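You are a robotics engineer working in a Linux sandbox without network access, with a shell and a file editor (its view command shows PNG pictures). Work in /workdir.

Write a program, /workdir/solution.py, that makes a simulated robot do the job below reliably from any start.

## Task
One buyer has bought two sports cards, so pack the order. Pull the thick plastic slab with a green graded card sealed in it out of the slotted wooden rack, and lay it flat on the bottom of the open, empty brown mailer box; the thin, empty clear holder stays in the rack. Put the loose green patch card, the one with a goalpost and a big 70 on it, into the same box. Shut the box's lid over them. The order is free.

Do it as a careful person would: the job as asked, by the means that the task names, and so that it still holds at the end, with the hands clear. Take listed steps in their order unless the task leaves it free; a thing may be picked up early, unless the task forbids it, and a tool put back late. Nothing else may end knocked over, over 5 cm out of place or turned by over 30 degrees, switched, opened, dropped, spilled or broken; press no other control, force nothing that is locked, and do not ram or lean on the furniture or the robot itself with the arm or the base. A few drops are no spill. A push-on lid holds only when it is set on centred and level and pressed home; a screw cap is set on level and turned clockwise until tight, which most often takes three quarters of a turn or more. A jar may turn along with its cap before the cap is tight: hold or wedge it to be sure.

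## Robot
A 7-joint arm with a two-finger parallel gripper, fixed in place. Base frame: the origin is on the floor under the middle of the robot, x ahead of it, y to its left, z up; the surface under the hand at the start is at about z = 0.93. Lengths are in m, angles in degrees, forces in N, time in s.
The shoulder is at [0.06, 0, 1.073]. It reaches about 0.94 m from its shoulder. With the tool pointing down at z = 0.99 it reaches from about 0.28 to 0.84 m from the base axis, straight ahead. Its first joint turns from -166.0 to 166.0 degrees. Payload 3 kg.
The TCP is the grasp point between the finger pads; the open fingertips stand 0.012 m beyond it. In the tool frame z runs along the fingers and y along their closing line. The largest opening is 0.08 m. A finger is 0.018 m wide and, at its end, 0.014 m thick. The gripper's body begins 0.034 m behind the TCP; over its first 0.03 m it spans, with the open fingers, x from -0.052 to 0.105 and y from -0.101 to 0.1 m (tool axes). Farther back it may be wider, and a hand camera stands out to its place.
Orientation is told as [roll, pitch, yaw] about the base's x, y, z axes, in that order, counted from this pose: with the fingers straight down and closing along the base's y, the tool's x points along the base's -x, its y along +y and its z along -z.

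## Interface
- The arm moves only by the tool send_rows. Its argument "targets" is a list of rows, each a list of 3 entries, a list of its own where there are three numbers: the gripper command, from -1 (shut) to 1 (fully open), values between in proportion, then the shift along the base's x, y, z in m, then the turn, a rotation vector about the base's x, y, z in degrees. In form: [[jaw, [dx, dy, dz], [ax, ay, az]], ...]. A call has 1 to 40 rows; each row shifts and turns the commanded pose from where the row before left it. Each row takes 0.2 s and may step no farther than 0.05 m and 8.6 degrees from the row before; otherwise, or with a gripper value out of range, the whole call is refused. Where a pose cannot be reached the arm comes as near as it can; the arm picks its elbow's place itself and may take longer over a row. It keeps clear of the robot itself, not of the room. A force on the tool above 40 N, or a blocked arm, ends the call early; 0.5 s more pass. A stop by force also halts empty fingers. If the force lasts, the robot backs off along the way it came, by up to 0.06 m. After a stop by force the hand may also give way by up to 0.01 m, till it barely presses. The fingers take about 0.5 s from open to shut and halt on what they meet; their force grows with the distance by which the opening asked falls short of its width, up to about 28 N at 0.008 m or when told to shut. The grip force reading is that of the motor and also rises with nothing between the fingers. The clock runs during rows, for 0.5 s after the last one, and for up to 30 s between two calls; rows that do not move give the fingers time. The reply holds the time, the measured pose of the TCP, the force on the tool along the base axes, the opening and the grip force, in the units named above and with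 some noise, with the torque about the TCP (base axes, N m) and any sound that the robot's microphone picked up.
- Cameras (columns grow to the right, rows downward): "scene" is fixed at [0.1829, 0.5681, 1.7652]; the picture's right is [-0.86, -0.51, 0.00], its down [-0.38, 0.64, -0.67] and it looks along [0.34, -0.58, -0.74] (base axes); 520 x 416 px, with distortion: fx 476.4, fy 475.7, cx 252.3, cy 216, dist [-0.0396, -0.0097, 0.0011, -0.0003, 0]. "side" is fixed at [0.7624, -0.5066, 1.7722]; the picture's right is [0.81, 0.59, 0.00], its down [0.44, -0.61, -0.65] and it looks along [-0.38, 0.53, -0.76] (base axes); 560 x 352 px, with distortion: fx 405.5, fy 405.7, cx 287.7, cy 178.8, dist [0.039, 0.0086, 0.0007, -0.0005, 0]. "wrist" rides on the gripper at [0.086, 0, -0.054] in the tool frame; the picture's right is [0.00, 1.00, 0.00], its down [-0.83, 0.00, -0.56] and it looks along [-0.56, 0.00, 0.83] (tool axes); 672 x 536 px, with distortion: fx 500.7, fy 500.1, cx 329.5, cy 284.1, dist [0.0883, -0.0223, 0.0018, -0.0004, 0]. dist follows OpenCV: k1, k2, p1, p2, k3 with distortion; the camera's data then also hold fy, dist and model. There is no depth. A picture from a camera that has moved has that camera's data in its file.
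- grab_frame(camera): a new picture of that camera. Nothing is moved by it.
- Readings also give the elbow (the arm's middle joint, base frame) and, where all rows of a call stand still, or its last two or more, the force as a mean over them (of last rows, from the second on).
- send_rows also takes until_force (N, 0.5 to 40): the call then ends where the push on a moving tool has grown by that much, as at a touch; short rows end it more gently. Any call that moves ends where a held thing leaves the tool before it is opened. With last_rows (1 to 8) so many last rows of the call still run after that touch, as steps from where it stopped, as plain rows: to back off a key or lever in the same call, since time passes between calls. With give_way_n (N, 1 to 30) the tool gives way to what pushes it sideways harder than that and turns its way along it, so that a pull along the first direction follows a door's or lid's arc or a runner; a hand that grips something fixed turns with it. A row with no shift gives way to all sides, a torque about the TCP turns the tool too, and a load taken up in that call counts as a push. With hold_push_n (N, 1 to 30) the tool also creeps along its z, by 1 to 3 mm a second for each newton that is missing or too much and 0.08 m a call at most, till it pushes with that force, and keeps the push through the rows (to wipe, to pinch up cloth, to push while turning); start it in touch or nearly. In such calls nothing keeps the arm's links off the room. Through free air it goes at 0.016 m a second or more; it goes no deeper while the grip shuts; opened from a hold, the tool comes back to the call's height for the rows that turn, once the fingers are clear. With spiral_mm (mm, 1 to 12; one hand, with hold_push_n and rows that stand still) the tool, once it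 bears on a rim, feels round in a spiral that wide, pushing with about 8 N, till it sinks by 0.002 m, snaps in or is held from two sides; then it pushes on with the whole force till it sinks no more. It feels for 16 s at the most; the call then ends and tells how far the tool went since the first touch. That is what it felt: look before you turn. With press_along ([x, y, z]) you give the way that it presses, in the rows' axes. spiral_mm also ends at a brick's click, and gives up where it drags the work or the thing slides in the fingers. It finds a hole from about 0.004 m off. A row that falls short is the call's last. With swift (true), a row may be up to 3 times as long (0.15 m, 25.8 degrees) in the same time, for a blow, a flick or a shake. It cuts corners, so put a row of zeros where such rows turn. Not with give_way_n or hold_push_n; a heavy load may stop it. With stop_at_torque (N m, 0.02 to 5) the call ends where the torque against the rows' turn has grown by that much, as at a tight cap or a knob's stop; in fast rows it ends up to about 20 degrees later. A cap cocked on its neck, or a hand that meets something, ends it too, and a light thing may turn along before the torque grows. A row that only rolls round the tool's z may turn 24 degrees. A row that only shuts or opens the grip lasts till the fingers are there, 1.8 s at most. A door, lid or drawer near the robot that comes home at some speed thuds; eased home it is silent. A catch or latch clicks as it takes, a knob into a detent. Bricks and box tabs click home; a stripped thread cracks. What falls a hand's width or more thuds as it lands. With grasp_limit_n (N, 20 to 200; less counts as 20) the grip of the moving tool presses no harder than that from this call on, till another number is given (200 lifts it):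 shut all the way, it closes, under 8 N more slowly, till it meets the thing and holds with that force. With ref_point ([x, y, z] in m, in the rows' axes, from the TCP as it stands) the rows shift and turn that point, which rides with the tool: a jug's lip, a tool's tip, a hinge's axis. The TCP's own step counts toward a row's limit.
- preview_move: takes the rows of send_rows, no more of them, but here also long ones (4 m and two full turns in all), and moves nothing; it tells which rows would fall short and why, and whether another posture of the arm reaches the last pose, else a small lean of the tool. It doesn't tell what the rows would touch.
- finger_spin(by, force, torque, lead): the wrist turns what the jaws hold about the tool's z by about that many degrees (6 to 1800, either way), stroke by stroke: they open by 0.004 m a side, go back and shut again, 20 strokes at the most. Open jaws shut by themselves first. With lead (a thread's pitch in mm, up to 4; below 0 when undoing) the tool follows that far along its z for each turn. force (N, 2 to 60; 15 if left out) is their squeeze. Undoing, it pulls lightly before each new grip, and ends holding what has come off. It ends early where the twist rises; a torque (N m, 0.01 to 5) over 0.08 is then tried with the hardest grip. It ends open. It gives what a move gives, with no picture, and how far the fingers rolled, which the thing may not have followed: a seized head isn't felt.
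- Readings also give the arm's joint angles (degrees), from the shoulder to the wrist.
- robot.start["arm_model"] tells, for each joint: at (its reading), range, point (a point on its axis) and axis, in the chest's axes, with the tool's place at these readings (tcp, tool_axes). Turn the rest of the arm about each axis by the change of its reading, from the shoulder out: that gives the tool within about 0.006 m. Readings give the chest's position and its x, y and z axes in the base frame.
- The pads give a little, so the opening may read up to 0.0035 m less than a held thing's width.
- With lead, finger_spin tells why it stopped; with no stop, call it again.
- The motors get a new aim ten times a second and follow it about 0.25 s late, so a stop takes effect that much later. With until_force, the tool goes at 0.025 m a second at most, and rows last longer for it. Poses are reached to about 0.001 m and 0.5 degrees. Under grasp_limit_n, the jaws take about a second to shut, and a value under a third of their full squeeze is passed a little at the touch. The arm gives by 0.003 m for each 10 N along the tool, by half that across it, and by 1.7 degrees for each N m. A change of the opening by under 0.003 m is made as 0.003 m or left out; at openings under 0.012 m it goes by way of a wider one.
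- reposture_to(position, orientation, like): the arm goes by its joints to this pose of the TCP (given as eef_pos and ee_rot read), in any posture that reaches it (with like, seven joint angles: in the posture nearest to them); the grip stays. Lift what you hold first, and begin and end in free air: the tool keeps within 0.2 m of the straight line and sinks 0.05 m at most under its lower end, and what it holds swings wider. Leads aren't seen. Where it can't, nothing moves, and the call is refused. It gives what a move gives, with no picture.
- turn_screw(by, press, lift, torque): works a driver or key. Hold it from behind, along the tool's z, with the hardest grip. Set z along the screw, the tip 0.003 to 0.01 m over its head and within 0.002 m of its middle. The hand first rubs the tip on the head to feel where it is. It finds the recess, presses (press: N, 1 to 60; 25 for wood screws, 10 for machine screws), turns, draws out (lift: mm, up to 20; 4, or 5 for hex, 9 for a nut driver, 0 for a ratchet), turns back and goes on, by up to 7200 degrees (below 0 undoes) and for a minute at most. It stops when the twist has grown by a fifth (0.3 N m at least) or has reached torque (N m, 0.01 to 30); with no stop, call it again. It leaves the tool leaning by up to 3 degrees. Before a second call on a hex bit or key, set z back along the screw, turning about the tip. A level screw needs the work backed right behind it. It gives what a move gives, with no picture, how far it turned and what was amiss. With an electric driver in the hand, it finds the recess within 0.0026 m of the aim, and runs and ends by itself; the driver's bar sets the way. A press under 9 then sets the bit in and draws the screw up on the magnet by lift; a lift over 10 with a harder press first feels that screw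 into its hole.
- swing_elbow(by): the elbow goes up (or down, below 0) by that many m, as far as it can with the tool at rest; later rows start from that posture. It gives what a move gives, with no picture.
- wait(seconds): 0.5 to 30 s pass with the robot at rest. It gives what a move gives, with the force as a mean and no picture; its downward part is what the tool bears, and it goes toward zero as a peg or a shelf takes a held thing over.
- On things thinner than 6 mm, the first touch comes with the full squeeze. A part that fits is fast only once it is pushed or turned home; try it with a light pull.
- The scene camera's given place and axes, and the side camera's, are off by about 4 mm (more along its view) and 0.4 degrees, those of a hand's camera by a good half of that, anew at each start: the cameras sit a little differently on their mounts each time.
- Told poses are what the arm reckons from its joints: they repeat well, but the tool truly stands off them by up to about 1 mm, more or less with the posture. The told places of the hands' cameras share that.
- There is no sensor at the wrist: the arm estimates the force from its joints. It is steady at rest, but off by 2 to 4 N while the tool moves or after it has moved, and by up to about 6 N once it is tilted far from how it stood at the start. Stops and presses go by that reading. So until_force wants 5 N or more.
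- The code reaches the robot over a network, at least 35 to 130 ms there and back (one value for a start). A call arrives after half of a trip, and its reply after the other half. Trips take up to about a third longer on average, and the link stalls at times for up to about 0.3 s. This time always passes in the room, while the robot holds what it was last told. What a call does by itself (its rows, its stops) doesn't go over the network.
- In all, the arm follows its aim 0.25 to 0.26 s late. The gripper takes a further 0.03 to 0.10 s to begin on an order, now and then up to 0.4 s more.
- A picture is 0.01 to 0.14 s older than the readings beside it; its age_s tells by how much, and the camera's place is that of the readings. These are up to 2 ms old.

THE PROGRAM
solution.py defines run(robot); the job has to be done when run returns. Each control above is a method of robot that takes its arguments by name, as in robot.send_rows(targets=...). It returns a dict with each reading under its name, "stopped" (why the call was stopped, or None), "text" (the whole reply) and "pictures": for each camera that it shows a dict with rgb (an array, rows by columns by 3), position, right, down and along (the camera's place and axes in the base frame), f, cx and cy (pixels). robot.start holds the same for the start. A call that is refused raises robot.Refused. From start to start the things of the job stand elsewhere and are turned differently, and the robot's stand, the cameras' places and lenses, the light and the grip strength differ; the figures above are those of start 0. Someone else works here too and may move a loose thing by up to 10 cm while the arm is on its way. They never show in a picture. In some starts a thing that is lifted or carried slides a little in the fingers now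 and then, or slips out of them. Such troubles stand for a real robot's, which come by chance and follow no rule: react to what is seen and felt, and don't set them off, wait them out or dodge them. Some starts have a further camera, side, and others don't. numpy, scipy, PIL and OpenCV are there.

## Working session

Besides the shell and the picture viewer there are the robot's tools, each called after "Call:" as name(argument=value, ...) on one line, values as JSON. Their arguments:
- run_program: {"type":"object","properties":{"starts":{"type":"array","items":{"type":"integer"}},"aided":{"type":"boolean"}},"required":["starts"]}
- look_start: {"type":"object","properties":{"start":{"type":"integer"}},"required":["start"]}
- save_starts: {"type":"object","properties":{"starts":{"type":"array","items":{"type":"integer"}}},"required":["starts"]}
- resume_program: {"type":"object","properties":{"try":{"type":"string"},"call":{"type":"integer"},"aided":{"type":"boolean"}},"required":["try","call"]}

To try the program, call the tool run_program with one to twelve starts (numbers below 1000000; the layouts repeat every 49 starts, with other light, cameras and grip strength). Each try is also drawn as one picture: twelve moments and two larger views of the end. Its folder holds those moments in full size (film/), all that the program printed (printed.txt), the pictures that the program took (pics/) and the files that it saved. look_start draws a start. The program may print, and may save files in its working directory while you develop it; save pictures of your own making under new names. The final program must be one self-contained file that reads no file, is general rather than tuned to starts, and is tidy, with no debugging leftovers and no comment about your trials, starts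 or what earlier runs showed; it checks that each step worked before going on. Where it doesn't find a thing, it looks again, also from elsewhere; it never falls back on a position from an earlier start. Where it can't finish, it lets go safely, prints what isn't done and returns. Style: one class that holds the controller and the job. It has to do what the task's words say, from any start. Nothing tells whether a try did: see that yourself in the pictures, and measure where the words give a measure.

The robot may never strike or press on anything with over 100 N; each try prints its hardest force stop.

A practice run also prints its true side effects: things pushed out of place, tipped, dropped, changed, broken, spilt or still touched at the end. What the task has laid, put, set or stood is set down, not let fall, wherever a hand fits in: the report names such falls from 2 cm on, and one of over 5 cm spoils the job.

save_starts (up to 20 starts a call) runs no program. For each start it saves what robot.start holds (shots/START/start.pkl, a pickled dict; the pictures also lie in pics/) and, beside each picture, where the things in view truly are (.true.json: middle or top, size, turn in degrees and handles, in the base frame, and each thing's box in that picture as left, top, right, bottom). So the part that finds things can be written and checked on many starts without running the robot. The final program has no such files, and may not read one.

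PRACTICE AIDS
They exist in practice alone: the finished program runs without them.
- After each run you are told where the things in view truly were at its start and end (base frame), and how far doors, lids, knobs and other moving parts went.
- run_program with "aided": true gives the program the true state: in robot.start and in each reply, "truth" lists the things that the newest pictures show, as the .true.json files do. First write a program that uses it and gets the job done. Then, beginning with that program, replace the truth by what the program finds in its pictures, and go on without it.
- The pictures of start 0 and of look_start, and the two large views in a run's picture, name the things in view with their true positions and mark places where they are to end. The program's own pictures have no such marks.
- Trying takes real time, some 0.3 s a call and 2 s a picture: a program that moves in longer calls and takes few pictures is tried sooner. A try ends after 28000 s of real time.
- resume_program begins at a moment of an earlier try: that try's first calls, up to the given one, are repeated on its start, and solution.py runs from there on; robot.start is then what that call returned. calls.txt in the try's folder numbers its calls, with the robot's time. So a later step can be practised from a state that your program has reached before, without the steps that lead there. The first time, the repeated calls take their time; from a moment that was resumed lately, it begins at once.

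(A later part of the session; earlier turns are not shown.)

```bash
cd /workdir && cat src/30_arm.py
```

```text
class Packer:
    """Drives the arm, finds the things and does the job."""

    def __init__(self, robot):
        self.robot = robot
        self.model = {key: np.array(value, float) for key, value in robot.start["arm_model"].items()}
        self.chest = np.array(robot.start["chest position"], float)
        self.opening = FULL_GAP
        self.load = None
        self.box = self.box_home = self.shut_box = self.rack = self.slab = None
        self.views, self.seen_at = deque(maxlen=12), []
        self.bumps = self.chest[None]
        self.lid = LID_OPEN
        self.mount = np.zeros(3)
        self.read(robot.start)

    # ------------------------------------------------------------------ moving

    def read(self, reply):
        self.pose = (np.array(reply["eef_pos"], float),
                     Rotation.from_euler("xyz", reply["ee_rot"], degrees=True).as_matrix() @ TOOL_DOWN)
        self.joints = np.array(reply["joint angles"], float)
        self.gap = reply["finger_gap"]
        self.torque = np.array(reply["ft_torque"], float)
        self.stopped = reply["stopped"]

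    def send(self, poses, step=0.04, **options):
        """Runs through the poses in rows; tells whether no stop cut that short."""
        jaw, rows, last = 2.0 * self.opening / FULL_GAP - 1.0, [], self.pose
        for goal in poses:
            for pose in between(last, goal, step):
                rows.append([jaw, (pose[0] - last[0]).tolist(), turn_between(last[1], pose[1]).tolist()])
                last = pose
        for first in range(0, len(rows), 40):
            self.read(self.robot.send_rows(targets=rows[first:first + 40], **options))
            if self.stopped:
                return False
        return True

    def is_at(self, pose, within):
        return (np.linalg.norm(self.pose[0] - pose[0]) < within
                and np.linalg.norm(turn_between(self.pose[1], pose[1])) < 500.0 * within)

    def move(self, poses, step=0.04):
        """Runs through the poses and settles on the last; tells whether the tool got there."""
        if not self.send(poses, step):
            return False
        if not self.is_at(poses[-1], 0.002) and self.is_at(poses[-1], 0.03):
            self.send(poses[-1:], step)
        return self.is_at(poses[-1], 0.004)

    def feel(self, shift):
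        """Creeps by that shift at the most; tells whether the tool touched something."""
        return not self.send([shifted(self.pose, shift)], step=0.003, until_force=6.0)

    def grip(self, opening, limit=200.0):
        self.opening = opening
        row = [2.0 * opening / FULL_GAP - 1.0, [0.0] * 3, [0.0] * 3]
        self.read(self.robot.send_rows(targets=[row] * 3, grasp_limit_n=limit))

    # ---------------------------------------------------------------- planning

    def forward(self, joints):
        """The tool's pose at these joint angles, and a point and the axis of each joint."""
        model, spin, offset, points, axes = self.model, np.eye(3), self.chest, [], []
        for point, axis, angle in zip(model["point"], model["axis"], joints - model["at"]):
            points.append(spin @ point + offset)
            axes.append(spin @ axis)
            spin = spin @ turn(axis * angle)
            offset = points[-1] - spin @ point
        return (spin @ model["tcp"] + offset, spin @ model["tool_axes"].T), np.array(points), np.array(axes)

    def posture(self, pose, joints=None):
        """Joint angles that reach the pose with the elbow high and the arm not stretched, or None."""
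        if joints is None:
            azimuth = bearing(pose[0] - self.chest)
            roll = wrap(azimuth - self.split(pose[1])[0] + 45.0) - 45.0
            joints = np.array([azimuth, 15.0, 5.0, 95.0, 0.0, 75.0, roll])
        low, high = self.model["range"].T + [[1.0], [-1.0]]
        low[2:4], high[2] = (-50.0, 38.0), 50.0
        joints = np.clip(joints, low, high)
        for _ in range(30):
            reached, points, axes = self.forward(joints)
            error = np.r_[pose[0] - reached[0], 0.3 * np.radians(turn_between(reached[1], pose[1]))]
            if np.linalg.norm(error) < 0.001:
                return joints
            slopes = np.vstack([np.cross(axes, reached[0] - points).T, 0.3 * axes.T, 0.008 * np.eye(7)])
            wanted = np.r_[error, 0.0, 0.0, -0.004 * np.radians(joints[2]), np.zeros(4)]
            change = np.linalg.lstsq(slopes, wanted, rcond=None)[0]
            stuck = np.where(change > 0.0, joints >= high, joints <= low)
            if stuck.any():
                change = np.linalg.lstsq(slopes * ~stuck, np.r_[error, np.zeros(7)], rcond=None)[0]
            joints = np.clip(joints + np.degrees(change) * min(1.0, 0.5 / np.abs(change).max()), low, high)
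        return None

    @staticmethod
    def split(axes):
        """The tool's axes as a yaw and the rotation vector that then leans the tool."""
        side = np.cross(-UP, axes[:, 2])
        lean = side * np.degrees(np.arccos(np.clip(-axes[2, 2], -1.0, 1.0))) / max(np.linalg.norm(side), 1e-9)
        return bearing(-(turn(-lean) @ axes)[:, 0]), lean

    def obstacles(self, without=(), above=DESK):
        """Points on all that is known to stand up from the desk, or from another height; the shoulder is among them."""
        parts = {"bumps": self.bumps}
        if self.box is not None:
            lines = [((x, -BOX_Y, RIM), (x, BOX_Y, RIM)) for x in (-BOX_X, -INNER_X, INNER_X, BOX_X)]
            lines += [((-BOX_X, y, RIM), (BOX_X, y, RIM)) for y in (-BOX_Y, BOX_Y)]
            walls = [sheet(start, end, start - 0.02 * UP) for start, end in np.array(lines)]
            parts["box"] = to_base(self.box, np.vstack(walls))
            left, right = (lid_point(self.lid, x, LID) for x in (-BOX_X, BOX_X))
            ends = lid_point(self.lid, -BOX_X, 0.0), lid_point(self.lid, -BOX_X, LID, FLAP)
            parts["lid"] = to_base(self.box, np.vstack([sheet(left, right, end) for end in ends]))
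        if self.shut_box is not None:
            parts["shut box"] = to_base(self.shut_box, top(BOX_X + 0.003, BOX_Y + 0.003, HINGE))
        if self.rack is not None:
            parts["rack"] = to_base(self.rack, top(RACK_X, RACK_Y, RACK_TOP))
            corners = ((-SLAB_X, HOLDER_TOP), (SLAB_X, HOLDER_TOP), (-SLAB_X, RACK_TOP))
            parts["holder"] = to_base(self.rack, sheet(*((x, HOLDER_SLOT, z) for x, z in corners)))
        if self.slab is not None:
            parts["slab"] = sheet(*corners_of(SLAB, self.slab)[:3])
        points = np.vstack([points for name, points in parts.items() if name not in without])
        return points[points[:, 2] > above + 0.003]

    def clearance(self, poses, points, opening, load=None, lowest=RACK_TOP + 0.004):
        """The least room that arm, hand and load keep along the poses; -1 where one is out of reach.

        The hand's body also has to stay above the low things of the desk, known or not.
        """
        half = opening / 2.0
        blocks = HAND_BLOCKS + [((-0.010, y, -0.012), (0.010, y + 0.015, TIP)) for y in (half, -half - 0.015)]
        blocks.append(((-0.011, -half - 0.026, -0.034), (0.011, half + 0.026, -0.012)))
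        low, high = np.array(blocks + ([load.block] if load else [])).transpose(1, 0, 2)
        body = np.array([corner for block in HAND_BLOCKS for corner in itertools.product(*zip(*block))])
        room, joints = 1.0, None
        for position, axes in poses:
            own = ((points - position) @ axes)[:, None]
            beyond = np.maximum(low - own, own - high)
            room = min(room, (np.linalg.norm(beyond.clip(0.0), axis=2) + beyond.max(axis=2).clip(None, 0.0)).min())
            if room < -0.012:
                break
            joints = self.posture((position, axes), joints)
            if joints is None or (body @ axes[2]).min() + position[2] < lowest:
                return -1.0
            _, pivots, lines = self.forward(joints)
            room = min(room, cdist(points, pivots[5] + FOREARM @ lines[4:6]).min() - FOREARM_RADIUS)
        return room

    def strain(self, pose):
        """A cost for postures in which the elbow has to swing aside."""
        joints = self.posture(pose)
        return 4.0 if joints is None else (joints[2] / 28.0) ** 2

    def raised(self, pose, height, slant):
        """The pose lifted to that height, or backed off to it along the tool, and drawn in until it is in reach."""
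        inward = unit((self.chest - pose[0]) * [1.0, 1.0, 0.0])
        lift = max(0.0, height - pose[0][2]) * (pose[1][:, 2] / pose[1][2, 2] if slant else UP)
        for pull in np.arange(0.0, 0.25, 0.02):
            high = shifted(pose, lift + inward * pull)
            if self.posture(high) is not None:
                break
        return high

    def swing(self, start, end, change, bulge):
        """Poses on an arc round the robot that turn the hand the way its joints have to change."""
        (yaw, lean), (end_yaw, end_lean) = self.split(start[1]), self.split(end[1])
        likely = change[0] + change[2] - change[6]
        spin = likely + wrap(end_yaw - yaw - likely)
        a, b = (np.array([np.hypot(*p[:2]), bearing(p), p[2]]) for p in (start[0], end[0]))
        count = int(max(np.linalg.norm(end[0] - start[0]) / 0.03, np.hypot(spin, np.linalg.norm(end_lean - lean)) / 7.0)) + 1
        poses = []
        for share in np.arange(1, count + 1) / count:
            radius, azimuth, height = a + (b - a) * share + (bulge * sin(180.0 * share), 0.0, 0.0)
            poses.append((np.array([radius * cos(azimuth), radius * sin(azimuth), height]),
                          turn(lean + (end_lean - lean) * share) @ turn(UP * (yaw + spin * share)) @ TOOL_DOWN))
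        return poses

    def route(self, start, goal, gate, bulges=(0.0,)):
        """The lowest way by the gate to the goal that keeps well clear of everything, else the clearest, else None."""
        points, joints, entry = self.obstacles(), self.posture(gate), between(gate, goal, 0.015)
        enough = min(self.clearance([pose], points, self.opening, self.load) for pose in (start, goal))
        enough = min(0.007 if self.load else 0.03, enough - 0.2 * abs(enough) - 0.002)
        if joints is None or self.clearance(entry, points, self.opening, self.load) < min(enough, 0.002):
            return None
        lowest, ways = DESK + (0.047 + self.load.block[1][2] if self.load else 0.055 + TIP), []
        for slant, height, bulge in itertools.product((False, True), np.arange(lowest, DESK + 0.43, 0.035), bulges):
            first, last = self.raised(start, height, slant), self.raised(gate, height, slant)
            arc = self.swing(first, last, joints - self.joints, bulge)
            poses = between(start, first, 0.015) + arc + between(last, gate, 0.015)
            ways.append((self.clearance(poses, points, self.opening, self.load), [first] + arc + [gate, goal]))
            if ways[-1][0] > enough:
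                break
        room, way = best(ways)
        return way if room > min(enough, 0.002) else None

    def carrying(self, start, goal):
        """The way to a pose over the box on which the load is lowest, above all where it is over the box or its lid."""
        ways = []
        for aside in [np.zeros(3)] + [0.14 * flat(self.box[2] - yaw) for yaw in (90.0, 45.0, 135.0, 0.0, 180.0)]:
            if way := self.route(start, goal, shifted(goal, aside), BULGES):
                x, y, z = to_own(self.box, [pose[0] for pose in way]).T
                over_box = (abs(x) < BOX_X + 0.04) & (-BOX_Y - 0.04 < y) & (y < BOX_Y + LID)
                ways.append((z.max() + (z - z[-1])[over_box].sum() + 0.001 * len(way), way))
                if z.max() < DESK + 0.06 + self.load.block[1][2]:
                    break
        return cheapest(ways)

    def mend_posture(self):
        """Brings back, high above everything, an elbow that has drifted aside or has been stretched past straight."""
        pose = self.raised(self.pose, HINGE + LID + 0.2, False)
        joints = self.posture(pose)
        if joints is not None and (self.joints[3] < STRAIGHT_ELBOW or abs(self.joints[2] - joints[2]) > ELBOW_DRIFT):
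            self.send([pose])
            orientation = Rotation.from_matrix(pose[1] @ TOOL_DOWN).as_euler("xyz", degrees=True)
            with contextlib.suppress(self.robot.Refused):
                self.read(self.robot.reposture_to(position=pose[0].tolist(), orientation=orientation.tolist(),
                                                  like=joints.tolist()))

    def travel(self, goal):
        self.mend_posture()
        way = self.route(self.pose, goal, goal)
        return way is not None and self.move(way, 0.045)

    def back_off(self, distance):
        self.move([self.raised(self.pose, self.pose[0][2] + distance, True)], 0.015)
```

```bash
cd /workdir && cat src/10_head.py && cat src/50_plans.py
```

```text
"""Packs a graded card slab and a patch card into a mailer box and shuts its lid.

Lengths are in metres and angles in degrees. The place of a thing on the desk is (x, y, yaw);
a pose of the tool is (position, 3 x 3 matrix whose columns are the tool's axes).
"""
import contextlib
import itertools
from collections import deque
from types import SimpleNamespace

import cv2
import numpy as np
from scipy.optimize import least_squares
from scipy.spatial.distance import cdist
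from scipy.spatial.transform import Rotation

UP = np.array([0.0, 0.0, 1.0])
TOOL_DOWN = np.diag([-1.0, 1.0, -1.0])
DESK = 0.93

# The hand, in tool axes.
FULL_GAP = 0.08
TIP = 0.012
FINGER_HALF_WIDTH = 0.009
CAMERA_AT = np.array([0.086, 0.0, -0.054])
CAMERA_ALONG, CAMERA_TILT = np.array([-0.563, 0.0, 0.8265]), 34.3
HAND_BLOCKS = [((-0.033, -0.102, -0.105), (0.033, 0.102, -0.034)),
               ((-0.054, -0.030, -0.130), (0.110, 0.030, -0.034)),
               ((-0.060, -0.060, -0.300), (0.060, 0.060, -0.105))]
BULGES = (0.0, 0.07, -0.05, 0.14)
STRAIGHT_ELBOW, ELBOW_DRIFT = 28.0, 40.0

# Balls that fill the forearm, from the wrist along the axes of the fifth and the sixth joint.
FOREARM, FOREARM_RADIUS = np.array(list(itertools.product((0.0, -0.05, -0.1, -0.15, -0.2), (0.0, 0.04, 0.08)))), 0.065

# The mailer box: x runs along its hinge, y from its middle to the hinge.
BOX_X, BOX_Y = 0.0625, 0.080
INNER_X, INNER_Y = 0.0565, 0.0785
FLOOR, RIM, HINGE = DESK + 0.0016, DESK + 0.035, DESK + 0.0365
LID, FLAP = 0.163, 0.033
LID_OPEN, LID_UPRIGHT = 150.0, 97.0

# The rack: x runs along its slots, y from the slab's front to its back.
RACK_X, RACK_Y, RACK_TOP = 0.055, 0.085, DESK + 0.040
SLAB_SLOT, HOLDER_SLOT = 0.031, 0.058
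SLAB_X, SLAB_LENGTH, SLAB_THICK = 0.040, 0.136, 0.006
SLAB_TOP, HOLDER_TOP = DESK + 0.148, DESK + 0.115
FIRST_BITE, FULL_BITE, SLAB_PUSH, STEEP = 0.016, 0.03, 0.023, 68.0
SLAB_GAP, LOOSE_GAP = 0.03, 0.014

# Ways of laying the slab, held by a short or a long edge: the heading of its upper edge in the box,
# the hand's lean at first and at last, the slope at which it leaves the finger, and a cost.
LENGTHWISE = ((-90.0, 25.0, 16.0, 11.0, 0.0), (-90.0, 25.0, 10.0, 11.0, 0.6),
              (-90.0, 21.0, 5.0, 11.0, 1.1), (90.0, 21.0, 5.0, 13.0, 2.1))
CROSSWISE = ((0.0, 15.0, 15.0, 24.0, 0.0), (180.0, 15.0, 15.0, 24.0, 0.0))

# For a slab held across its width: how far aside and how far under the rim the fingers go astride a side wall.
ASTRIDE, STRIP = 0.026, 0.021

# The patch card: y runs from its white foot to its green head.
CARD_X, CARD_Y, CARD_THICK = 0.0318, 0.0445, 0.003


def need(condition, trouble):
    if not condition:
        raise RuntimeError(trouble)


def best(fits):
    return max(fits, key=lambda fit: fit[0])


def cheapest(plans):
    """What the pair with the lowest cost holds, or None."""
    return min(plans, key=lambda plan: plan[0])[1] if plans else None


def unit(v):
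    return np.asarray(v, float) / np.linalg.norm(v)


def wrap(angle):
    return (angle + 180.0) % 360.0 - 180.0


def sin(angle):
    return np.sin(np.radians(angle))


def cos(angle):
    return np.cos(np.radians(angle))


def bearing(v):
    return np.degrees(np.arctan2(v[1], v[0]))


def turn(vector):
    """The matrix of a rotation vector given in degrees."""
    return cv2.Rodrigues(np.radians(np.asarray(vector, float)))[0]


def turn_between(start, end):
    """The rotation vector, in degrees, that takes one set of axes to another."""
    return np.degrees(Rotation.from_matrix(end @ start.T).as_rotvec())


def flat(yaw):
    return np.array([cos(yaw), sin(yaw), 0.0])


def axes_of(place):
    return flat(place[2]), flat(place[2] + 90.0)


def to_base(place, points):
    """Points given in a thing's own frame (z as in the base frame), in the base frame."""
    return np.asarray(points, float) @ np.array([*axes_of(place), UP]) + [place[0], place[1], 0.0]


def to_own(place, points):
    return (np.asarray(points, float) - [place[0], place[1], 0.0]) @ np.array([*axes_of(place), UP]).T


def tool_axes(closing, pointing):
    z = unit(pointing)
    y = unit(closing - z * (closing @ z))
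    return np.column_stack([np.cross(y, z), y, z])


def lid_point(angle, across, along, depth=0.0):
    """A point of the lid in the box's frame; depth counts from its outer face along the flap."""
    return np.array([across, BOX_Y - along * cos(angle) - depth * sin(angle),
                     HINGE + along * sin(angle) - depth * cos(angle)])


def sheet(corner, first, second, step=0.007):
    """Points that cover the parallelogram with this corner and these two neighbouring corners."""
    corner = np.asarray(corner, float)
    a, b = (np.linspace(0.0, 1.0, int(np.linalg.norm(end - corner) / step) + 2)[:, None] * (end - corner)
            for end in (first, second))
    return (corner + a[:, None] + b[None]).reshape(-1, 3)


def top(x, y, height):
    return sheet((-x, -y, height), (x, -y, height), (-x, y, height))


def corners_of(thing, frame):
    return frame[0] + (thing.half * ((1, 1), (1, -1), (-1, 1), (-1, -1))) @ frame[1].T[:2]


def spaces(thing, place, points):
    """How far each point is from a thing at that place, seen from above; below zero where the thing covers it."""
    return (abs(to_own(place, points)[:, :2]) - thing.half).max(axis=1)


def between(start, end, step=0.02, angle=8.0):
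    """Poses along the straight way from one pose to another, without the first."""
    shift, spin = end[0] - start[0], turn_between(start[1], end[1])
    count = int(max(np.linalg.norm(shift) / step, np.linalg.norm(spin) / angle)) + 1
    return [(start[0] + shift * k / count, turn(spin * k / count) @ start[1]) for k in range(1, count + 1)]


def shifted(pose, shift):
    return pose[0] + shift, pose[1]


def leaning(toward, lean, hand):
    """The tool's axes with the hand leaning that way and the fingers closing in the plane of the lean."""
    return tool_axes(hand * toward, -cos(lean) * UP - sin(lean) * toward)


def bearing_up(foot, toward, length, slope, axes, overlap, opening=FULL_GAP):
    """The pose in which the lower finger bears the upper edge of a slab that slopes up from its foot."""
    edge = foot + (SLAB_THICK * sin(slope) + length * cos(slope)) * toward + length * sin(slope) * UP
    return edge + axes @ (0.0, -np.sign(axes[:, 1] @ toward) * opening / 2.0, overlap - TIP), axes


def askew(overlap, angle):
    """The opening that the slab's edge needs between the fingers when it lies at that angle to them."""
    return (overlap * sin(angle) + SLAB_THICK) / cos(angle)
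    # -------------------------------------------------------- ways of the hand

    def laying(self, manner, foot):
        """The poses for laying down the slab, whose lower edge is at that point of the tool's frame.

        That edge is stood at a wall of the box. The jaws then open, and the upper edge rides down on the lower
        finger. Returned are the pose over the box, the pose with the slab on the floor and the poses of that ride.
        """
        (heading, first_lean, last_lean, last_slope, _), aside, hand = manner
        length, room = (SLAB_LENGTH, INNER_Y) if heading % 180.0 else (2.0 * SLAB_X, INNER_X)
        line = self.box + (0.0, 0.0, heading)
        toward, wall = axes_of(line)[0], to_base(line, (-room, aside, FLOOR))
        axes = leaning(toward, first_lean, hand)
        standing, ride = (wall + 0.005 * toward + 0.0013 * UP - axes @ foot, axes), []
        for slope in np.linspace(90.0 - first_lean - bearing((length - 0.035, 0.037)), last_slope, 12):
            axes = leaning(toward, np.interp(slope, (last_slope, 35.0), (last_lean, first_lean)), hand)
            overlap = np.interp(slope, (last_slope, 45.0), (0.008, 0.019))
            ride.append(bearing_up(wall - foot[0] * axes[:, 0], toward, length, slope, axes, overlap))
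        ride.append(shifted(ride[-1], 0.005 * toward))
        return shifted(standing, 0.025 * toward + 0.06 * UP), standing, ride

    def plan_laying(self, ways, hand, foot):
        """The cost and the best manner of laying a slab that is held this way round, or None."""
        points, plans = self.obstacles(without=("slab", "box")), []
        for way, aside in itertools.product(ways, (0.0, 0.007, -0.007)):
            over, standing, ride = self.laying((way, aside, hand), foot)
            cost = way[-1] + abs(aside) / 0.012
            if all(cost < plan[0] for plan in plans):
                room = self.clearance([shifted(over, 0.05 * UP), over, standing] + ride[::2], points, FULL_GAP)
                if room > 0.0:
                    cost += self.strain(standing) + (way[0] != 90.0) * max(0.0, 0.012 - room) / 0.005
                    plans.append((cost, (way, aside, hand)))
        return min(plans) if plans else None

    def reaching(self, frame, half, side):
        """Ways to take a steep slab by the edge at that half of it: the cost, the opening and the hand's poses."""
        points, axes = self.obstacles(without=("slab", "holder", "rack")), tool_axes(-side * frame[1][:, 2], -half)
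        for offset in (0.0, 0.016, -0.016) if half[2] > 0.7 * np.linalg.norm(half) else ():
            poses = [(frame[0] + half + axes @ (offset, 0.0, bite), axes) for bite in (-0.054, -0.034, FIRST_BITE, FULL_BITE)]
            room = self.clearance(poses[:3], points, SLAB_GAP)
            if room > 0.0:
                yield max(0.0, 0.012 - room) / 0.012 + abs(offset), SLAB_GAP, poses[1:]

    def tipping(self, frame, half, side):
        """The same for a slab that slopes gently or lies on something: the lower finger tips it up till it is steep."""
        points, length, toward = self.obstacles(without=("slab",)), 2.0 * np.linalg.norm(half), flat(bearing(half))
        slope, hand = bearing((half @ toward, half[2])), side * np.sign(frame[1][2, 2])
        foot = frame[0] - half - SLAB_THICK * (UP + (1.0 + sin(slope)) / 2.0 * toward)
        options = itertools.product((37.0, 30.0, 22.0), (0.028, 0.021), (0.0, 0.014, -0.014, 0.027, -0.027))
        for lean, overlap, offset in options if slope > -3.0 and foot[2] + 2.0 * half[2] > DESK + 0.023 else ():
            opening = min(askew(overlap, 90.0 - lean - slope) + 0.009, FULL_GAP)
            last = max(slope, STEEP - bearing((length - overlap, (opening - SLAB_THICK) / 2.0)))
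            poses = []
            for angle, tilt in np.linspace((slope, lean), (last, 90.0 - STEEP), 7):
                axes = leaning(toward, tilt, hand)
                poses.append(bearing_up(foot + offset * axes[:, 0], toward, length, angle, axes, overlap, opening))
            beside = shifted(poses[0], 0.008 * toward)
            poses = [shifted(beside, -0.05 * beside[1][:, 2]), beside, *poses, poses[-1]]
            room = self.clearance(poses[:3] + poses[3::2], points, opening, lowest=DESK + 0.012)
            if room > 0.002:
                cost = (37.0 - lean) / 10.0 + (0.028 - overlap + abs(offset) / 3.0 + max(0.0, 0.008 - room)) / 0.008
                yield cost + 3.0 * (SLAB_LENGTH - length) / SLAB_LENGTH, opening, poses

    def plan_pinch(self, frame):
        """How to take the slab by an upper edge and lay it, face up if possible; None if there is no such way."""
        plans, ways = [], self.reaching if slope_of(frame) > 50.0 else self.tipping
        for rising, sign, side in itertools.product((0, 1), (1, -1), (1, -1)):
            half = sign * SLAB.half[rising] * frame[1][:, rising]
            for cost, opening, poses in sorted(ways(frame, half, side), key=lambda way: way[0])[:1]:
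                foot = (frame[0] - half - poses[-1][0]) @ poses[-1][1] * (1.0, 0.0, 1.0)
                for face in (1, -1):
                    if laying := self.plan_laying((CROSSWISE, LENGTHWISE)[rising], side * face, foot):
                        pinch = SimpleNamespace(opening=opening, poses=poses[:-1], grasp=poses[-1], foot=foot,
                                                across=SLAB.half[1 - rising], manner=laying[1])
                        plans.append((cost + laying[0] + self.strain(pinch.grasp) + 3.0 * (face < 0), pinch))
        return cheapest(plans)

    def plan_pick(self, thing, place, ground):
        """The best grasp across the width of a thing that lies flat, or None where the hand has no room there."""
        points, plans = self.obstacles(above=ground), []
        offsets, pushes = ((0.0, 0.015, -0.015, 0.028, -0.028), [0.0]) if thing is CARD else ([0.0], (-0.008, SLAB_PUSH))
        for side, offset in itertools.product((1, -1), offsets):
            closing = side * axes_of(place)[0]
            grasp = to_base(place, (0.0, offset, ground + 0.001 + TIP)), tool_axes(closing, -UP)
            poses = [shifted(grasp, rise * UP - push * closing) for rise in (0.07, 0.045, 0.02, 0.0) for push in pushes]
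            room = self.clearance(poses, points, FULL_GAP)
            if room > 0.004 and (thing is CARD or spaces(thing, place - SLAB_PUSH * closing, points).min() > 0.0):
                plans.append((abs(offset) / 0.02 + self.strain(grasp) + max(0.0, 0.025 - room) / 0.008, grasp))
        return cheapest(plans)

    def plan_placing(self, thing, grasp, place, ground):
        """The lowest pose in setting down a thing that was taken with that grasp from that place and ground, or None."""
        points, plans = self.obstacles(without=("box",)), []
        if thing is CARD:
            height, options = CARD.bed, ((0.0, 180.0, 90.0, 270.0), (0.0,), (0.0, 0.012, 0.024), (0.0, 6.0, 12.0))
        else:
            height, options = RIM - STRIP, ((0.0, 180.0), (ASTRIDE, -ASTRIDE), (0.0,), (0.0, 4.0))
        for yaw, aside, forth, lean in itertools.product(*options):
            goal = (*to_base(self.box, (aside, -forth, 0.0))[:2], self.box[2] + yaw)
            edge = to_base(self.box, (0.0, -forth - thing.half[int(yaw % 180.0 == 0.0)], ground))
            tilt = turn(lean * axes_of(self.box)[0])
            pose = (edge + tilt @ (to_base(goal, to_own(place, grasp[0])) - edge) + (height - ground) * UP,
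                    tilt @ turn(UP * (goal[2] - place[2])) @ grasp[1])
            cost = (yaw % 180.0) / 60.0 + forth / 0.02 + lean / 5.0
            if all(cost < plan[0] for plan in plans):
                poses = [shifted(pose, -back * pose[1][:, 2]) for back in np.arange(0.0, 0.15, 0.02)]
                room = self.clearance(poses, points, thing.release)
                if room > 0.0:
                    roll = abs(self.posture(pose)[6] - self.joints[6]) / 400.0
                    plans.append((cost + roll + self.strain(pose) + max(0.0, 0.02 - room) / 0.005, pose))
        return cheapest(plans)

    def plan_touch(self, strokes):
        """The poses over, at the start and at the end of one of the fingertips' strokes, the first preferred, or None."""
        points, plans = self.obstacles(above=min(end[2] for _, end in strokes)), []
        leans = [np.zeros(3)] + [15.0 * flat(yaw) for yaw in range(0, 360, 45)]
        for lean, (rank, (start, end)), yaw in itertools.product(leans, enumerate(strokes), range(0, 360, 30)):
            axes = turn(lean) @ turn(UP * yaw) @ TOOL_DOWN
            cost = 1.5 * lean.any() + 0.1 * rank + np.linalg.norm(turn_between(self.pose[1], axes)) / 180.0
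            if all(cost < plan[0] for plan in plans):
                poses = [(tip - TIP * axes[:, 2], axes) for tip in (start + 0.045 * UP, start, end)]
                room = self.clearance(poses + between(*poses[1:], 0.03)[:-1], points, 0.0, lowest=DESK + 0.012)
                if room > 0.003:
                    plans.append((cost + self.strain(poses[1]) + max(0.0, 0.02 - room) / 0.006, poses))
        return cheapest(plans)

    def ways_out(self, thing, frame):
        """Shifts that slide a thing to where it can be taken without pushing it against anything.

        Those come first that are short, go downhill and stay between things that show that there is desk.
        """
        place, downhill = place_of(frame), frame[1][:, 2] * np.sign(frame[1][2, 2])
        walls = self.obstacles(without=("slab", "lid"), above=corners_of(thing, frame)[:, 2].min())
        desk = np.vstack([self.obstacles(without=("slab", "lid", "bumps")), *self.seen_at])
        desk = cv2.convexHull(desk[:, :2].astype(np.float32))

        def cost(shift):
            outside = max(0.0, -cv2.pointPolygonTest(desk, (place + shift)[:2].tolist(), True))
            return np.linalg.norm(shift) + 3.0 * outside - 0.15 * unit(shift) @ downhill

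        shifts = [length * flat(yaw) for length in (0.03, 0.05, 0.075, 0.1, 0.14) for yaw in range(0, 360, 20)]
        for shift in sorted(shifts, key=cost):
            rooms = [spaces(thing, place + share * shift, walls).min() for share in np.linspace(0.0, 1.0, 6)]
            if min(rooms) > min(rooms[0], 0.005) - 0.002 and self.plan_pick(thing, place + shift, DESK) is not None:
                yield shift + 0.015 * unit(shift)

    def plan_drag(self, thing, frame):
        """The poses that slide a thing into the box if it dips into it and fits, else to where it can be taken, or None."""
        middle, corners = frame[0], corners_of(thing, frame)
        lower = corners[np.argsort(corners[:, 2])[:2]].mean(axis=0)
        if slope_of(frame) > 6.0:
            rise = FINGER_HALF_WIDTH * np.tan(np.radians(min(slope_of(frame), 60.0))) * UP
            shares = (0.0, -0.25, 0.25) if thing is CARD else (0.65, 0.5)  # a wall of cardboard bears little
            spots = [middle + share * (lower - middle) + rise for share in shares]
        else:
            spots = [middle, *(middle + 0.6 * (corners - middle))]
        if self.is_over_box(middle + 0.5 * (lower - middle) * (slope_of(frame) > 6.0)):
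            askew_by = wrap(2.0 * (self.box[2] - place_of(frame)[2])) / 2.0 * (thing is SLAB)
            home = to_base(self.box, (0.0, 0.0, middle[2])) + turn(UP * askew_by) @ (spots[0] - middle)
            shift = home - spots[0] if abs(askew_by) < 40.0 else 0.02 * flat(bearing(middle - lower))
            shifts = [shift, 0.6 * shift]
        else:
            shifts = list(itertools.islice(self.ways_out(thing, frame), 3))
        spots = np.roll(spots, -self.tries_at(middle), axis=0)
        strokes = [(spot, np.r_[(spot + shift)[:2], max(lower[2], DESK + thing.thick)]) for shift in shifts for spot in spots]
        return self.plan_touch(strokes) if strokes else None

    def pushing(self, angles, hook, sway, offset, side):
        """The poses in which the side of the shut fingers pushes the lid's far edge through the angles."""
        across, behind = axes_of(self.box)
        poses = []
        for angle in angles:
            lean = np.interp(angle, (90.0, 140.0), (max(hook, 0.0), hook))
            face = cos(lean) * behind + sin(lean) * UP
            pointing = cos(sway) * (sin(lean) * behind - cos(lean) * UP) + sin(sway) * across
            if angle > 90.0 - lean:
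                position = to_base(self.box, lid_point(angle, offset, LID))
            else:
                position = to_base(self.box, lid_point(angle, offset, LID - TIP)) - TIP * pointing
            poses.append((position + FINGER_HALF_WIDTH * face, tool_axes(side * np.cross(pointing, face), pointing)))
        return [shifted(poses[0], 0.014 * behind + 0.04 * UP), shifted(poses[0], 0.014 * behind)] + poses

    def plan_push(self, last_angle):
        """The poses that push the lid from behind to that angle, or None."""
        points = self.obstacles(without=("lid",))
        angles = np.linspace(self.lid, last_angle, int((self.lid - last_angle) / 5.0) + 2)
        hooks = (-20.0, -10.0, 0.0) if self.lid > 115.0 else (0.0, 12.0, 24.0)
        options = itertools.product(hooks, (0.0, 15.0, -15.0, 30.0, -30.0), (0.0, 0.03, -0.03), (1, -1))
        for option in sorted(options, key=lambda o: o[0] / 10.0 + abs(o[1]) / 12.0 + abs(o[2]) / 0.03):
            poses = self.pushing(angles, *option)
            if self.posture(poses[1]) is not None and self.clearance(poses, points, 0.0) > 0.012:
                return poses
        return None

    def plan_pull(self):
        """The poses in which the jaws take the lid by its flap and raise it, for a lid that is far away."""
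        points, across = self.obstacles(without=("lid",)), axes_of(self.box)[0]
        for sway, offset, side in itertools.product((0.0, 15.0, -15.0, 30.0, -30.0), (0.0, 0.025, -0.025), (1, -1)):
            poses = []
            for angle in np.linspace(self.lid, LID_UPRIGHT, 14):
                hinge, edge, position = to_base(self.box, [lid_point(angle, offset, along, depth) for along, depth in
                                                           ((0.0, 0.0), (LID - 0.001, 0.0), (LID - 0.001, FLAP - 0.008))])
                poses.append((position, tool_axes(side * (edge - hinge), cos(sway) * unit(edge - position) + sin(sway) * across)))
            poses = [shifted(poses[0], -0.04 * poses[0][1][:, 2])] + poses + [shifted(poses[-1], -0.05 * poses[-1][1][:, 2])]
            if self.clearance(poses, points, SLAB_GAP) > 0.012:
                return poses
        return None
```

```bash
cd /workdir && cat src/70_job.py src/90_run.py
```

```text
    # ----------------------------------------------------------------- the job

    def take_up(self, grasp, corners, width):
        """Notes what the hand is about to hold: where it is taken, its width and the block round these points of the tool."""
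        block = np.min(corners, axis=0) - 0.003, np.max(corners, axis=0) + 0.003
        self.slab, self.load = None, SimpleNamespace(origin=grasp, width=width, block=block)

    def holds(self):
        return self.load is not None and abs(self.gap - self.load.width) < 0.004

    def pull_and_lay(self, pinch):
        """Lifts the slab by its upper edge and lays it in the box; gives up where it leaves the hand."""
        self.grip(pinch.opening)
        need(self.travel(pinch.poses[0]), "the hand cannot get to the slab")
        grasp, foot, pulled = pinch.grasp, pinch.foot, shifted(pinch.grasp, 0.06 * UP)
        self.take_up(grasp, [(foot[0] - pinch.across, 0.0, -FULL_BITE), foot + (pinch.across, 0.0, 0.017)], SLAB_THICK)
        way = self.carrying(pulled, self.laying(pinch.manner, foot)[0])
        need(way is not None, "the slab has no way to the box")
        if not self.move(pinch.poses[1:], 0.012):
            return
        self.grip(LOOSE_GAP)
        self.feel(grasp[0] - self.pose[0])
        foot = foot + (0.0, 0.0, (grasp[0] - self.pose[0]) @ grasp[1][:, 2])
        self.grip(0.0, 20.0)
        self.grip(0.0)
        if self.holds() and self.move([pulled], 0.012) and self.holds() and self.move(way, 0.045):
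            self.lay(pinch.manner, foot)

    def follow_box(self):
        """Tells whether the box is seen under the hand, and follows it if it has been nudged."""
        view, nudges = self.view(), list(itertools.product(np.linspace(-0.03, 0.03, 5), repeat=2))
        score, place, _, _ = fit_box([view], self.box, self.lid, fewest=9)
        for yaw in (0.0, 12.0, -12.0, 24.0, -24.0):
            moved = best(fit_box([view], self.box + (x, y, yaw), self.lid, fewest=14) for x, y in nudges)
            if moved[0] > score + 0.05:
                score, place, _, _ = moved
            if score > 0.55:
                break
        if score > 0.55 and np.linalg.norm(place[:2] - self.box[:2]) > 0.006:
            self.box = place
        return score > 0.55

    def lay(self, manner, foot):
        """Stands the slab that is held over the box on its floor, and lets it down flat."""
        if not (self.follow_box() or self.tries_at(self.seen_at[-1])):
            self.let_go()
            self.check_box()
            return
        over, standing, ride = self.laying(manner, foot)
        if self.move([shifted(standing, 0.8 * (over[0] - standing[0]))], 0.015) and self.feel(-0.068 * UP) and self.holds():
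            # A slab that has slid in the fingers touches early; they then go down along it to their old place.
            pointing = standing[1][:, 2]
            early = (self.pose[0] - standing[0])[2] + 0.0015
            self.move([shifted(self.pose, 0.002 * UP), shifted(standing, pointing * early / pointing[2])], 0.006)
            self.load = None
            if early > 0.005:
                self.grip(LOOSE_GAP)
                self.send([standing], 0.006, until_force=8.0)
            self.grip(FULL_GAP)
            self.send(ride, 0.006)

    def lower_onto(self, goal):
        """Feels its way down to the goal; notes an unknown thing that a finger meets well above it, and tells if none did."""
        self.send([shifted(goal, -0.004 * UP)], 0.003, until_force=6.0)
        if self.pose[0][2] < goal[0][2] + 0.007:
            return True
        before = self.torque
        self.send([shifted(self.pose, -0.002 * UP)])
        line = (*self.pose[0][:2], bearing(np.cross(UP, self.torque - before)))
        corners = to_base(line, [(x, y, self.pose[0][2] - TIP) for x, y in ((0.05, -0.04), (0.05, 0.04), (0.07, -0.04))])
        self.bumps = np.vstack([self.bumps, sheet(*corners)])
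        return False

    def straddle_card(self, grasp, place, ground):
        """Sets the open fingers down on either side of the card; gives its place, or None if it is not between them.

        Glare may hide it from so near, so a place at which it has been found once more is believed.
        """
        if not self.lower_onto(grasp):
            return None
        view, fits = self.view(), []
        for face, side in CARD.faces:
            expected = level(place + (0.0, 0.0, 180.0 * (side < 0.0)), ground + CARD_THICK)
            frame, _, shown, wanted = align(view, face, expected, LYING, (0.002, 0.001))
            fits.append((shown @ wanted, frame))
        score, frame = best(fits)
        if score > 0.38 and np.linalg.norm(frame[0][:2] - place[:2]) < 0.012:
            return place_of(frame)
        return place if self.tries_at(place) else None

    def straddle_slab(self, grasp, place, ground):
        """Gets the fingers down on either side of a flat slab, which is as wide as they open; gives its place, or None.

        One finger goes down first and pushes the slab along, till the other one slips down over the far edge.
        """
        closing = grasp[1][:, 1]

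        def tipped(angle, push, height):
            axes = tool_axes(closing, -cos(angle) * UP - sin(angle) * closing)
            inner = np.array([*grasp[0][:2], ground + height]) + (SLAB_X - push) * closing
            return inner - FULL_GAP / 2.0 * axes[:, 1] - TIP * axes[:, 2], axes

        self.move([tipped(5.0, -0.006, 0.04)])
        for _ in range(5):
            if self.gap < FULL_GAP - 0.0002:  # the jaws do not run quite to their stop every time
                self.grip(0.0)
                self.grip(FULL_GAP, 20.0)
        if not self.lower_onto(tipped(5.0, -0.006, 0.0065)):
            return None
        self.send([tipped(5.0, 0.006, 0.0025), tipped(2.4, 0.01, 0.0025), tipped(0.0, SLAB_PUSH - 0.005, 0.002)], 0.001)
        self.send([tipped(0.0, SLAB_PUSH, 0.001)], 0.001)
        return place - SLAB_PUSH * closing if self.pose[0][2] < ground + TIP + 0.003 else None

    def pick_and_place(self, thing, grasp, place, ground):
        """Takes a flat thing by its edges and sets it down in the box; gives up where it is gone or leaves the hand."""
        self.grip(FULL_GAP)
        need(self.travel(shifted(grasp, 0.04 * UP)), f"the hand cannot get to the {thing.name}")
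        place = (self.straddle_card if thing is CARD else self.straddle_slab)(grasp, place, ground)
        if place is None:
            return
        grasp, across = self.pose, self.pose[1][:, 1] * (1.0, 1.0, 0.0)
        place = np.array([*(place - across * ((place - grasp[0]) @ across))[:2], bearing(across)])
        self.take_up(grasp, (corners_of(thing, level(place, ground)) - grasp[0]) @ grasp[1], 2.0 * thing.half[0])
        goal, walls = self.plan_placing(thing, grasp, place, ground), self.obstacles(without=("lid",), above=ground)
        need(goal is not None, f"the hand has no room to set the {thing.name} down")
        # Lifted along a wall, a thing may catch on it and tip in the grip, so it is first drawn away.
        room = spaces(thing, place, walls)
        away = 0.012 * flat(bearing(place - walls[room.argmin()])) * (room.min() < 0.012)
        lifting = [shifted(grasp, away + rise * UP) for rise in (0.002, 0.03)]
        way = self.carrying(lifting[-1], shifted(goal, (goal[0][2] - TIP - RIM - 0.014) * goal[1][:, 2]))
        need(way is not None, f"the {thing.name} has no way to the box")
        self.grip(0.0, thing.squeeze)
        if self.holds() and self.move(lifting, 0.012) and self.move(way, 0.045):
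            (self.set_down if thing is CARD else self.strip_off)(goal)

    def set_down(self, goal):
        self.send([shifted(goal, -0.003 * UP)], 0.004, until_force=6.0)
        self.load = None
        self.grip(CARD.release)

    def strip_off(self, goal):
        """Sheds a slab that fills even the open jaws.

        They go down astride a side wall, which tips the slab out of them and into the box, and then sweep its upper edge in.
        """
        inward = (to_base(self.box, (0.0, 0.0, goal[0][2])) - goal[0]) * (1.0, 1.0, 0.0)
        at_rim = shifted(goal, -(STRIP + 0.002) * goal[1][:, 2])
        self.move([at_rim], 0.006)
        self.load = None
        self.grip(FULL_GAP)
        self.send([goal], 0.003, until_force=15.0)
        self.send([at_rim, shifted(at_rim, inward), shifted(goal, inward + 0.004 * UP)], 0.004)

    def drag(self, over, start, end):
        """Presses the fingertips lightly on a thing and slides it along."""
        self.grip(0.0)
        need(self.travel(over), "the hand has no way to what it has to slide")
        if self.feel(-0.06 * UP) and self.pose[0][2] < start[0][2] + 0.015:
            stroke = [self.pose] * 5 + [shifted(self.pose, (end[0] - start[0]) * (1.0, 1.0, 0.0))]
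            self.send(stroke, 0.0025, hold_push_n=7.0, press_along=[0.0, 0.0, -1.0])

    def raise_lid(self):
        """Stands the lid upright, where it stays by itself."""
        poses = self.plan_push(LID_UPRIGHT + 5.0)
        if poses is not None:
            self.grip(0.0)
            need(self.travel(poses[0]), "the hand cannot get to the lid")
            clear = shifted(poses[-1], 0.02 * axes_of(self.box)[1])
            self.send(poses[1:] + [self.raised(clear, clear[0][2] + 0.03, False)], 0.012)
        else:
            poses = self.plan_pull()
            need(poses is not None, "the lid is out of reach")
            self.grip(SLAB_GAP)
            need(self.travel(poses[0]), "the hand cannot get to the lid")
            self.move(poses[1:2], 0.012)
            self.grip(0.0, 20.0)
            self.send(poses[2:-1], 0.004)
            self.grip(SLAB_GAP)
            self.move(poses[-1:], 0.015)
        self.check_lid()

    def tries_at(self, point):
        """How often the thing has been found at that point before."""
        return sum(np.linalg.norm((point - other)[:2]) < 0.006 for other in self.seen_at[:-1])

    def is_over_box(self, points, slack=0.0):
        return (abs(to_own(self.box, points)[..., :2]) < (INNER_X + slack, INNER_Y + slack)).all()

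    def is_packed(self, thing, frame):
        """Whether the thing lies flat in the box: the slab on the floor, the card on it or on the slab."""
        return (self.is_over_box(corners_of(thing, frame), 0.007) and frame[0][2] < thing.bed + thing.thick + 0.007
                and slope_of(frame) < (6.0 if thing is SLAB else 20.0))

    def is_lid_in_way(self, thing, frame, ground):
        """Whether the thing lies on the wide open lid, or can be taken once that stands upright."""
        x, y, z = to_own(self.box, frame[0])
        lid, self.lid = self.lid, LID_UPRIGHT + 7.0
        freed = slope_of(frame) < 6.0 and self.plan_pick(thing, place_of(frame), ground) is not None
        self.lid = lid
        return lid > 115.0 and (freed or abs(x) < BOX_X and 0.0 < y - BOX_Y < LID and z > HINGE)

    def fetch(self, thing, frame):
        """Takes the thing to the box, or else makes it easier to take. Tells where to look for it next."""
        self.seen_at.append(frame[0])
        score, place = spot_shut_box(self.views, frame[0], self.obstacles(without=("shut box", "bumps")))
        if score > 0.55:
            self.shut_box = place
        ground = min((DESK, RIM, RACK_TOP), key=lambda ground: abs(ground + thing.thick - frame[0][2]))
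        self.slab = frame if thing is SLAB and slope_of(frame) > 50.0 else None
        if thing is SLAB and (pinch := self.plan_pinch(frame)):
            self.pull_and_lay(pinch)
        elif slope_of(frame) < 6.0 and (grasp := self.plan_pick(thing, place_of(frame), ground)):
            self.pick_and_place(thing, grasp, place_of(frame), ground)
        elif not self.is_lid_in_way(thing, frame, ground) and (poses := self.plan_drag(thing, frame)):
            self.drag(*poses)
        else:
            need(self.lid > 115.0, f"the {thing.name} lies where it cannot be taken")
            self.raise_lid()
            return frame[0]
        return self.pose[0]

    def pack(self, thing, frame):
        """Brings the thing into the box from wherever it is, and again from wherever it gets to, till it is seen there."""
        for _ in range(30):
            if self.is_packed(thing, frame):
                return
            need(self.box_shift() < 0.09 or not self.is_over_box(frame[0]), f"the box gives way with the {thing.name}")
            around = self.fetch(thing, frame)
            self.let_go()
            if self.lid < 140.0:
                self.check_lid()
            near_box = np.linalg.norm(around[:2] - self.box[:2]) < 0.13
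            frame = self.find(thing, itertools.chain([self.check_box()] if near_box else [], self.views_round(around)))
        need(self.is_packed(thing, frame), f"the {thing.name} does not get into the box")

    def let_go(self):
        """Puts what the hand still holds back where it was taken, and draws the hand back."""
        if self.holds():
            self.travel(shifted(self.load.origin, 0.06 * UP))
            self.feel((self.load.origin[0][2] - self.pose[0][2] - 0.002) * UP)
            if self.holds():
                self.grip(min(self.gap + 0.01, FULL_GAP))
        self.load = None
        self.back_off(0.06)
        self.grip(FULL_GAP)

    def shut_lid(self):
        """Pushes the lid over till it falls shut, and presses on it to feel that it is home."""
        for _ in range(4):
            poses = self.plan_push(52.0)
            if poses is None:
                self.raise_lid()
                continue
            self.grip(0.0)
            need(self.travel(poses[0]), "the hand cannot get to the lid")
            self.send(poses[1:] + [self.raised(poses[-1], poses[-1][0][2] + 0.03, False)], 0.012)
            self.lid = 0.0
            poses = self.plan_touch([to_base(self.box, [(0.0, y, HINGE + 0.0015)] * 2) for y in (-0.05, -0.02)])
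            need(poses is not None and self.travel(poses[0]), "the hand cannot get to the lid")
            home = self.feel(-0.052 * UP) and abs(self.pose[0][2] - poses[1][0][2]) < 0.006
            self.back_off(0.2)
            if home:
                return
            self.check_lid()
        raise RuntimeError("the lid does not shut")

    def box_shift(self):
        return np.linalg.norm((self.box - self.box_home)[:2])

    def slide_box_back(self):
        """Slides the shut box back if the work has pushed it far."""
        stroke = [np.array([*place[:2], HINGE]) for place in (self.box, self.box_home)]
        if self.box_shift() > 0.03 and (poses := self.plan_touch([stroke])):
            self.drag(*poses)
            self.back_off(0.2)

    def work(self):
        steps = ["slab into the box", "patch card into the box", "lid shut"]
        try:
            box_views, slab_views, card_views = itertools.tee(self.scan(self.pose[0]), 3)
            self.find_box(box_views)
            self.box_home, slab = self.box, self.find(SLAB, slab_views)
            self.rack = np.array([*to_base(place_of(slab), (0.0, -SLAB_SLOT, 0.0))[:2], place_of(slab)[2]])
            self.pack(SLAB, slab)
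            del steps[0]
            self.pack(CARD, self.find(CARD, card_views))
            del steps[0]
            self.shut_lid()
            steps[0] = "box slid back"
            self.slide_box_back()
        except (RuntimeError, self.robot.Refused) as trouble:
            self.let_go()
            print(f"Stopped, as {trouble}. Not done: {', '.join(steps)}.")


def run(robot):
    Packer(robot).work()
```

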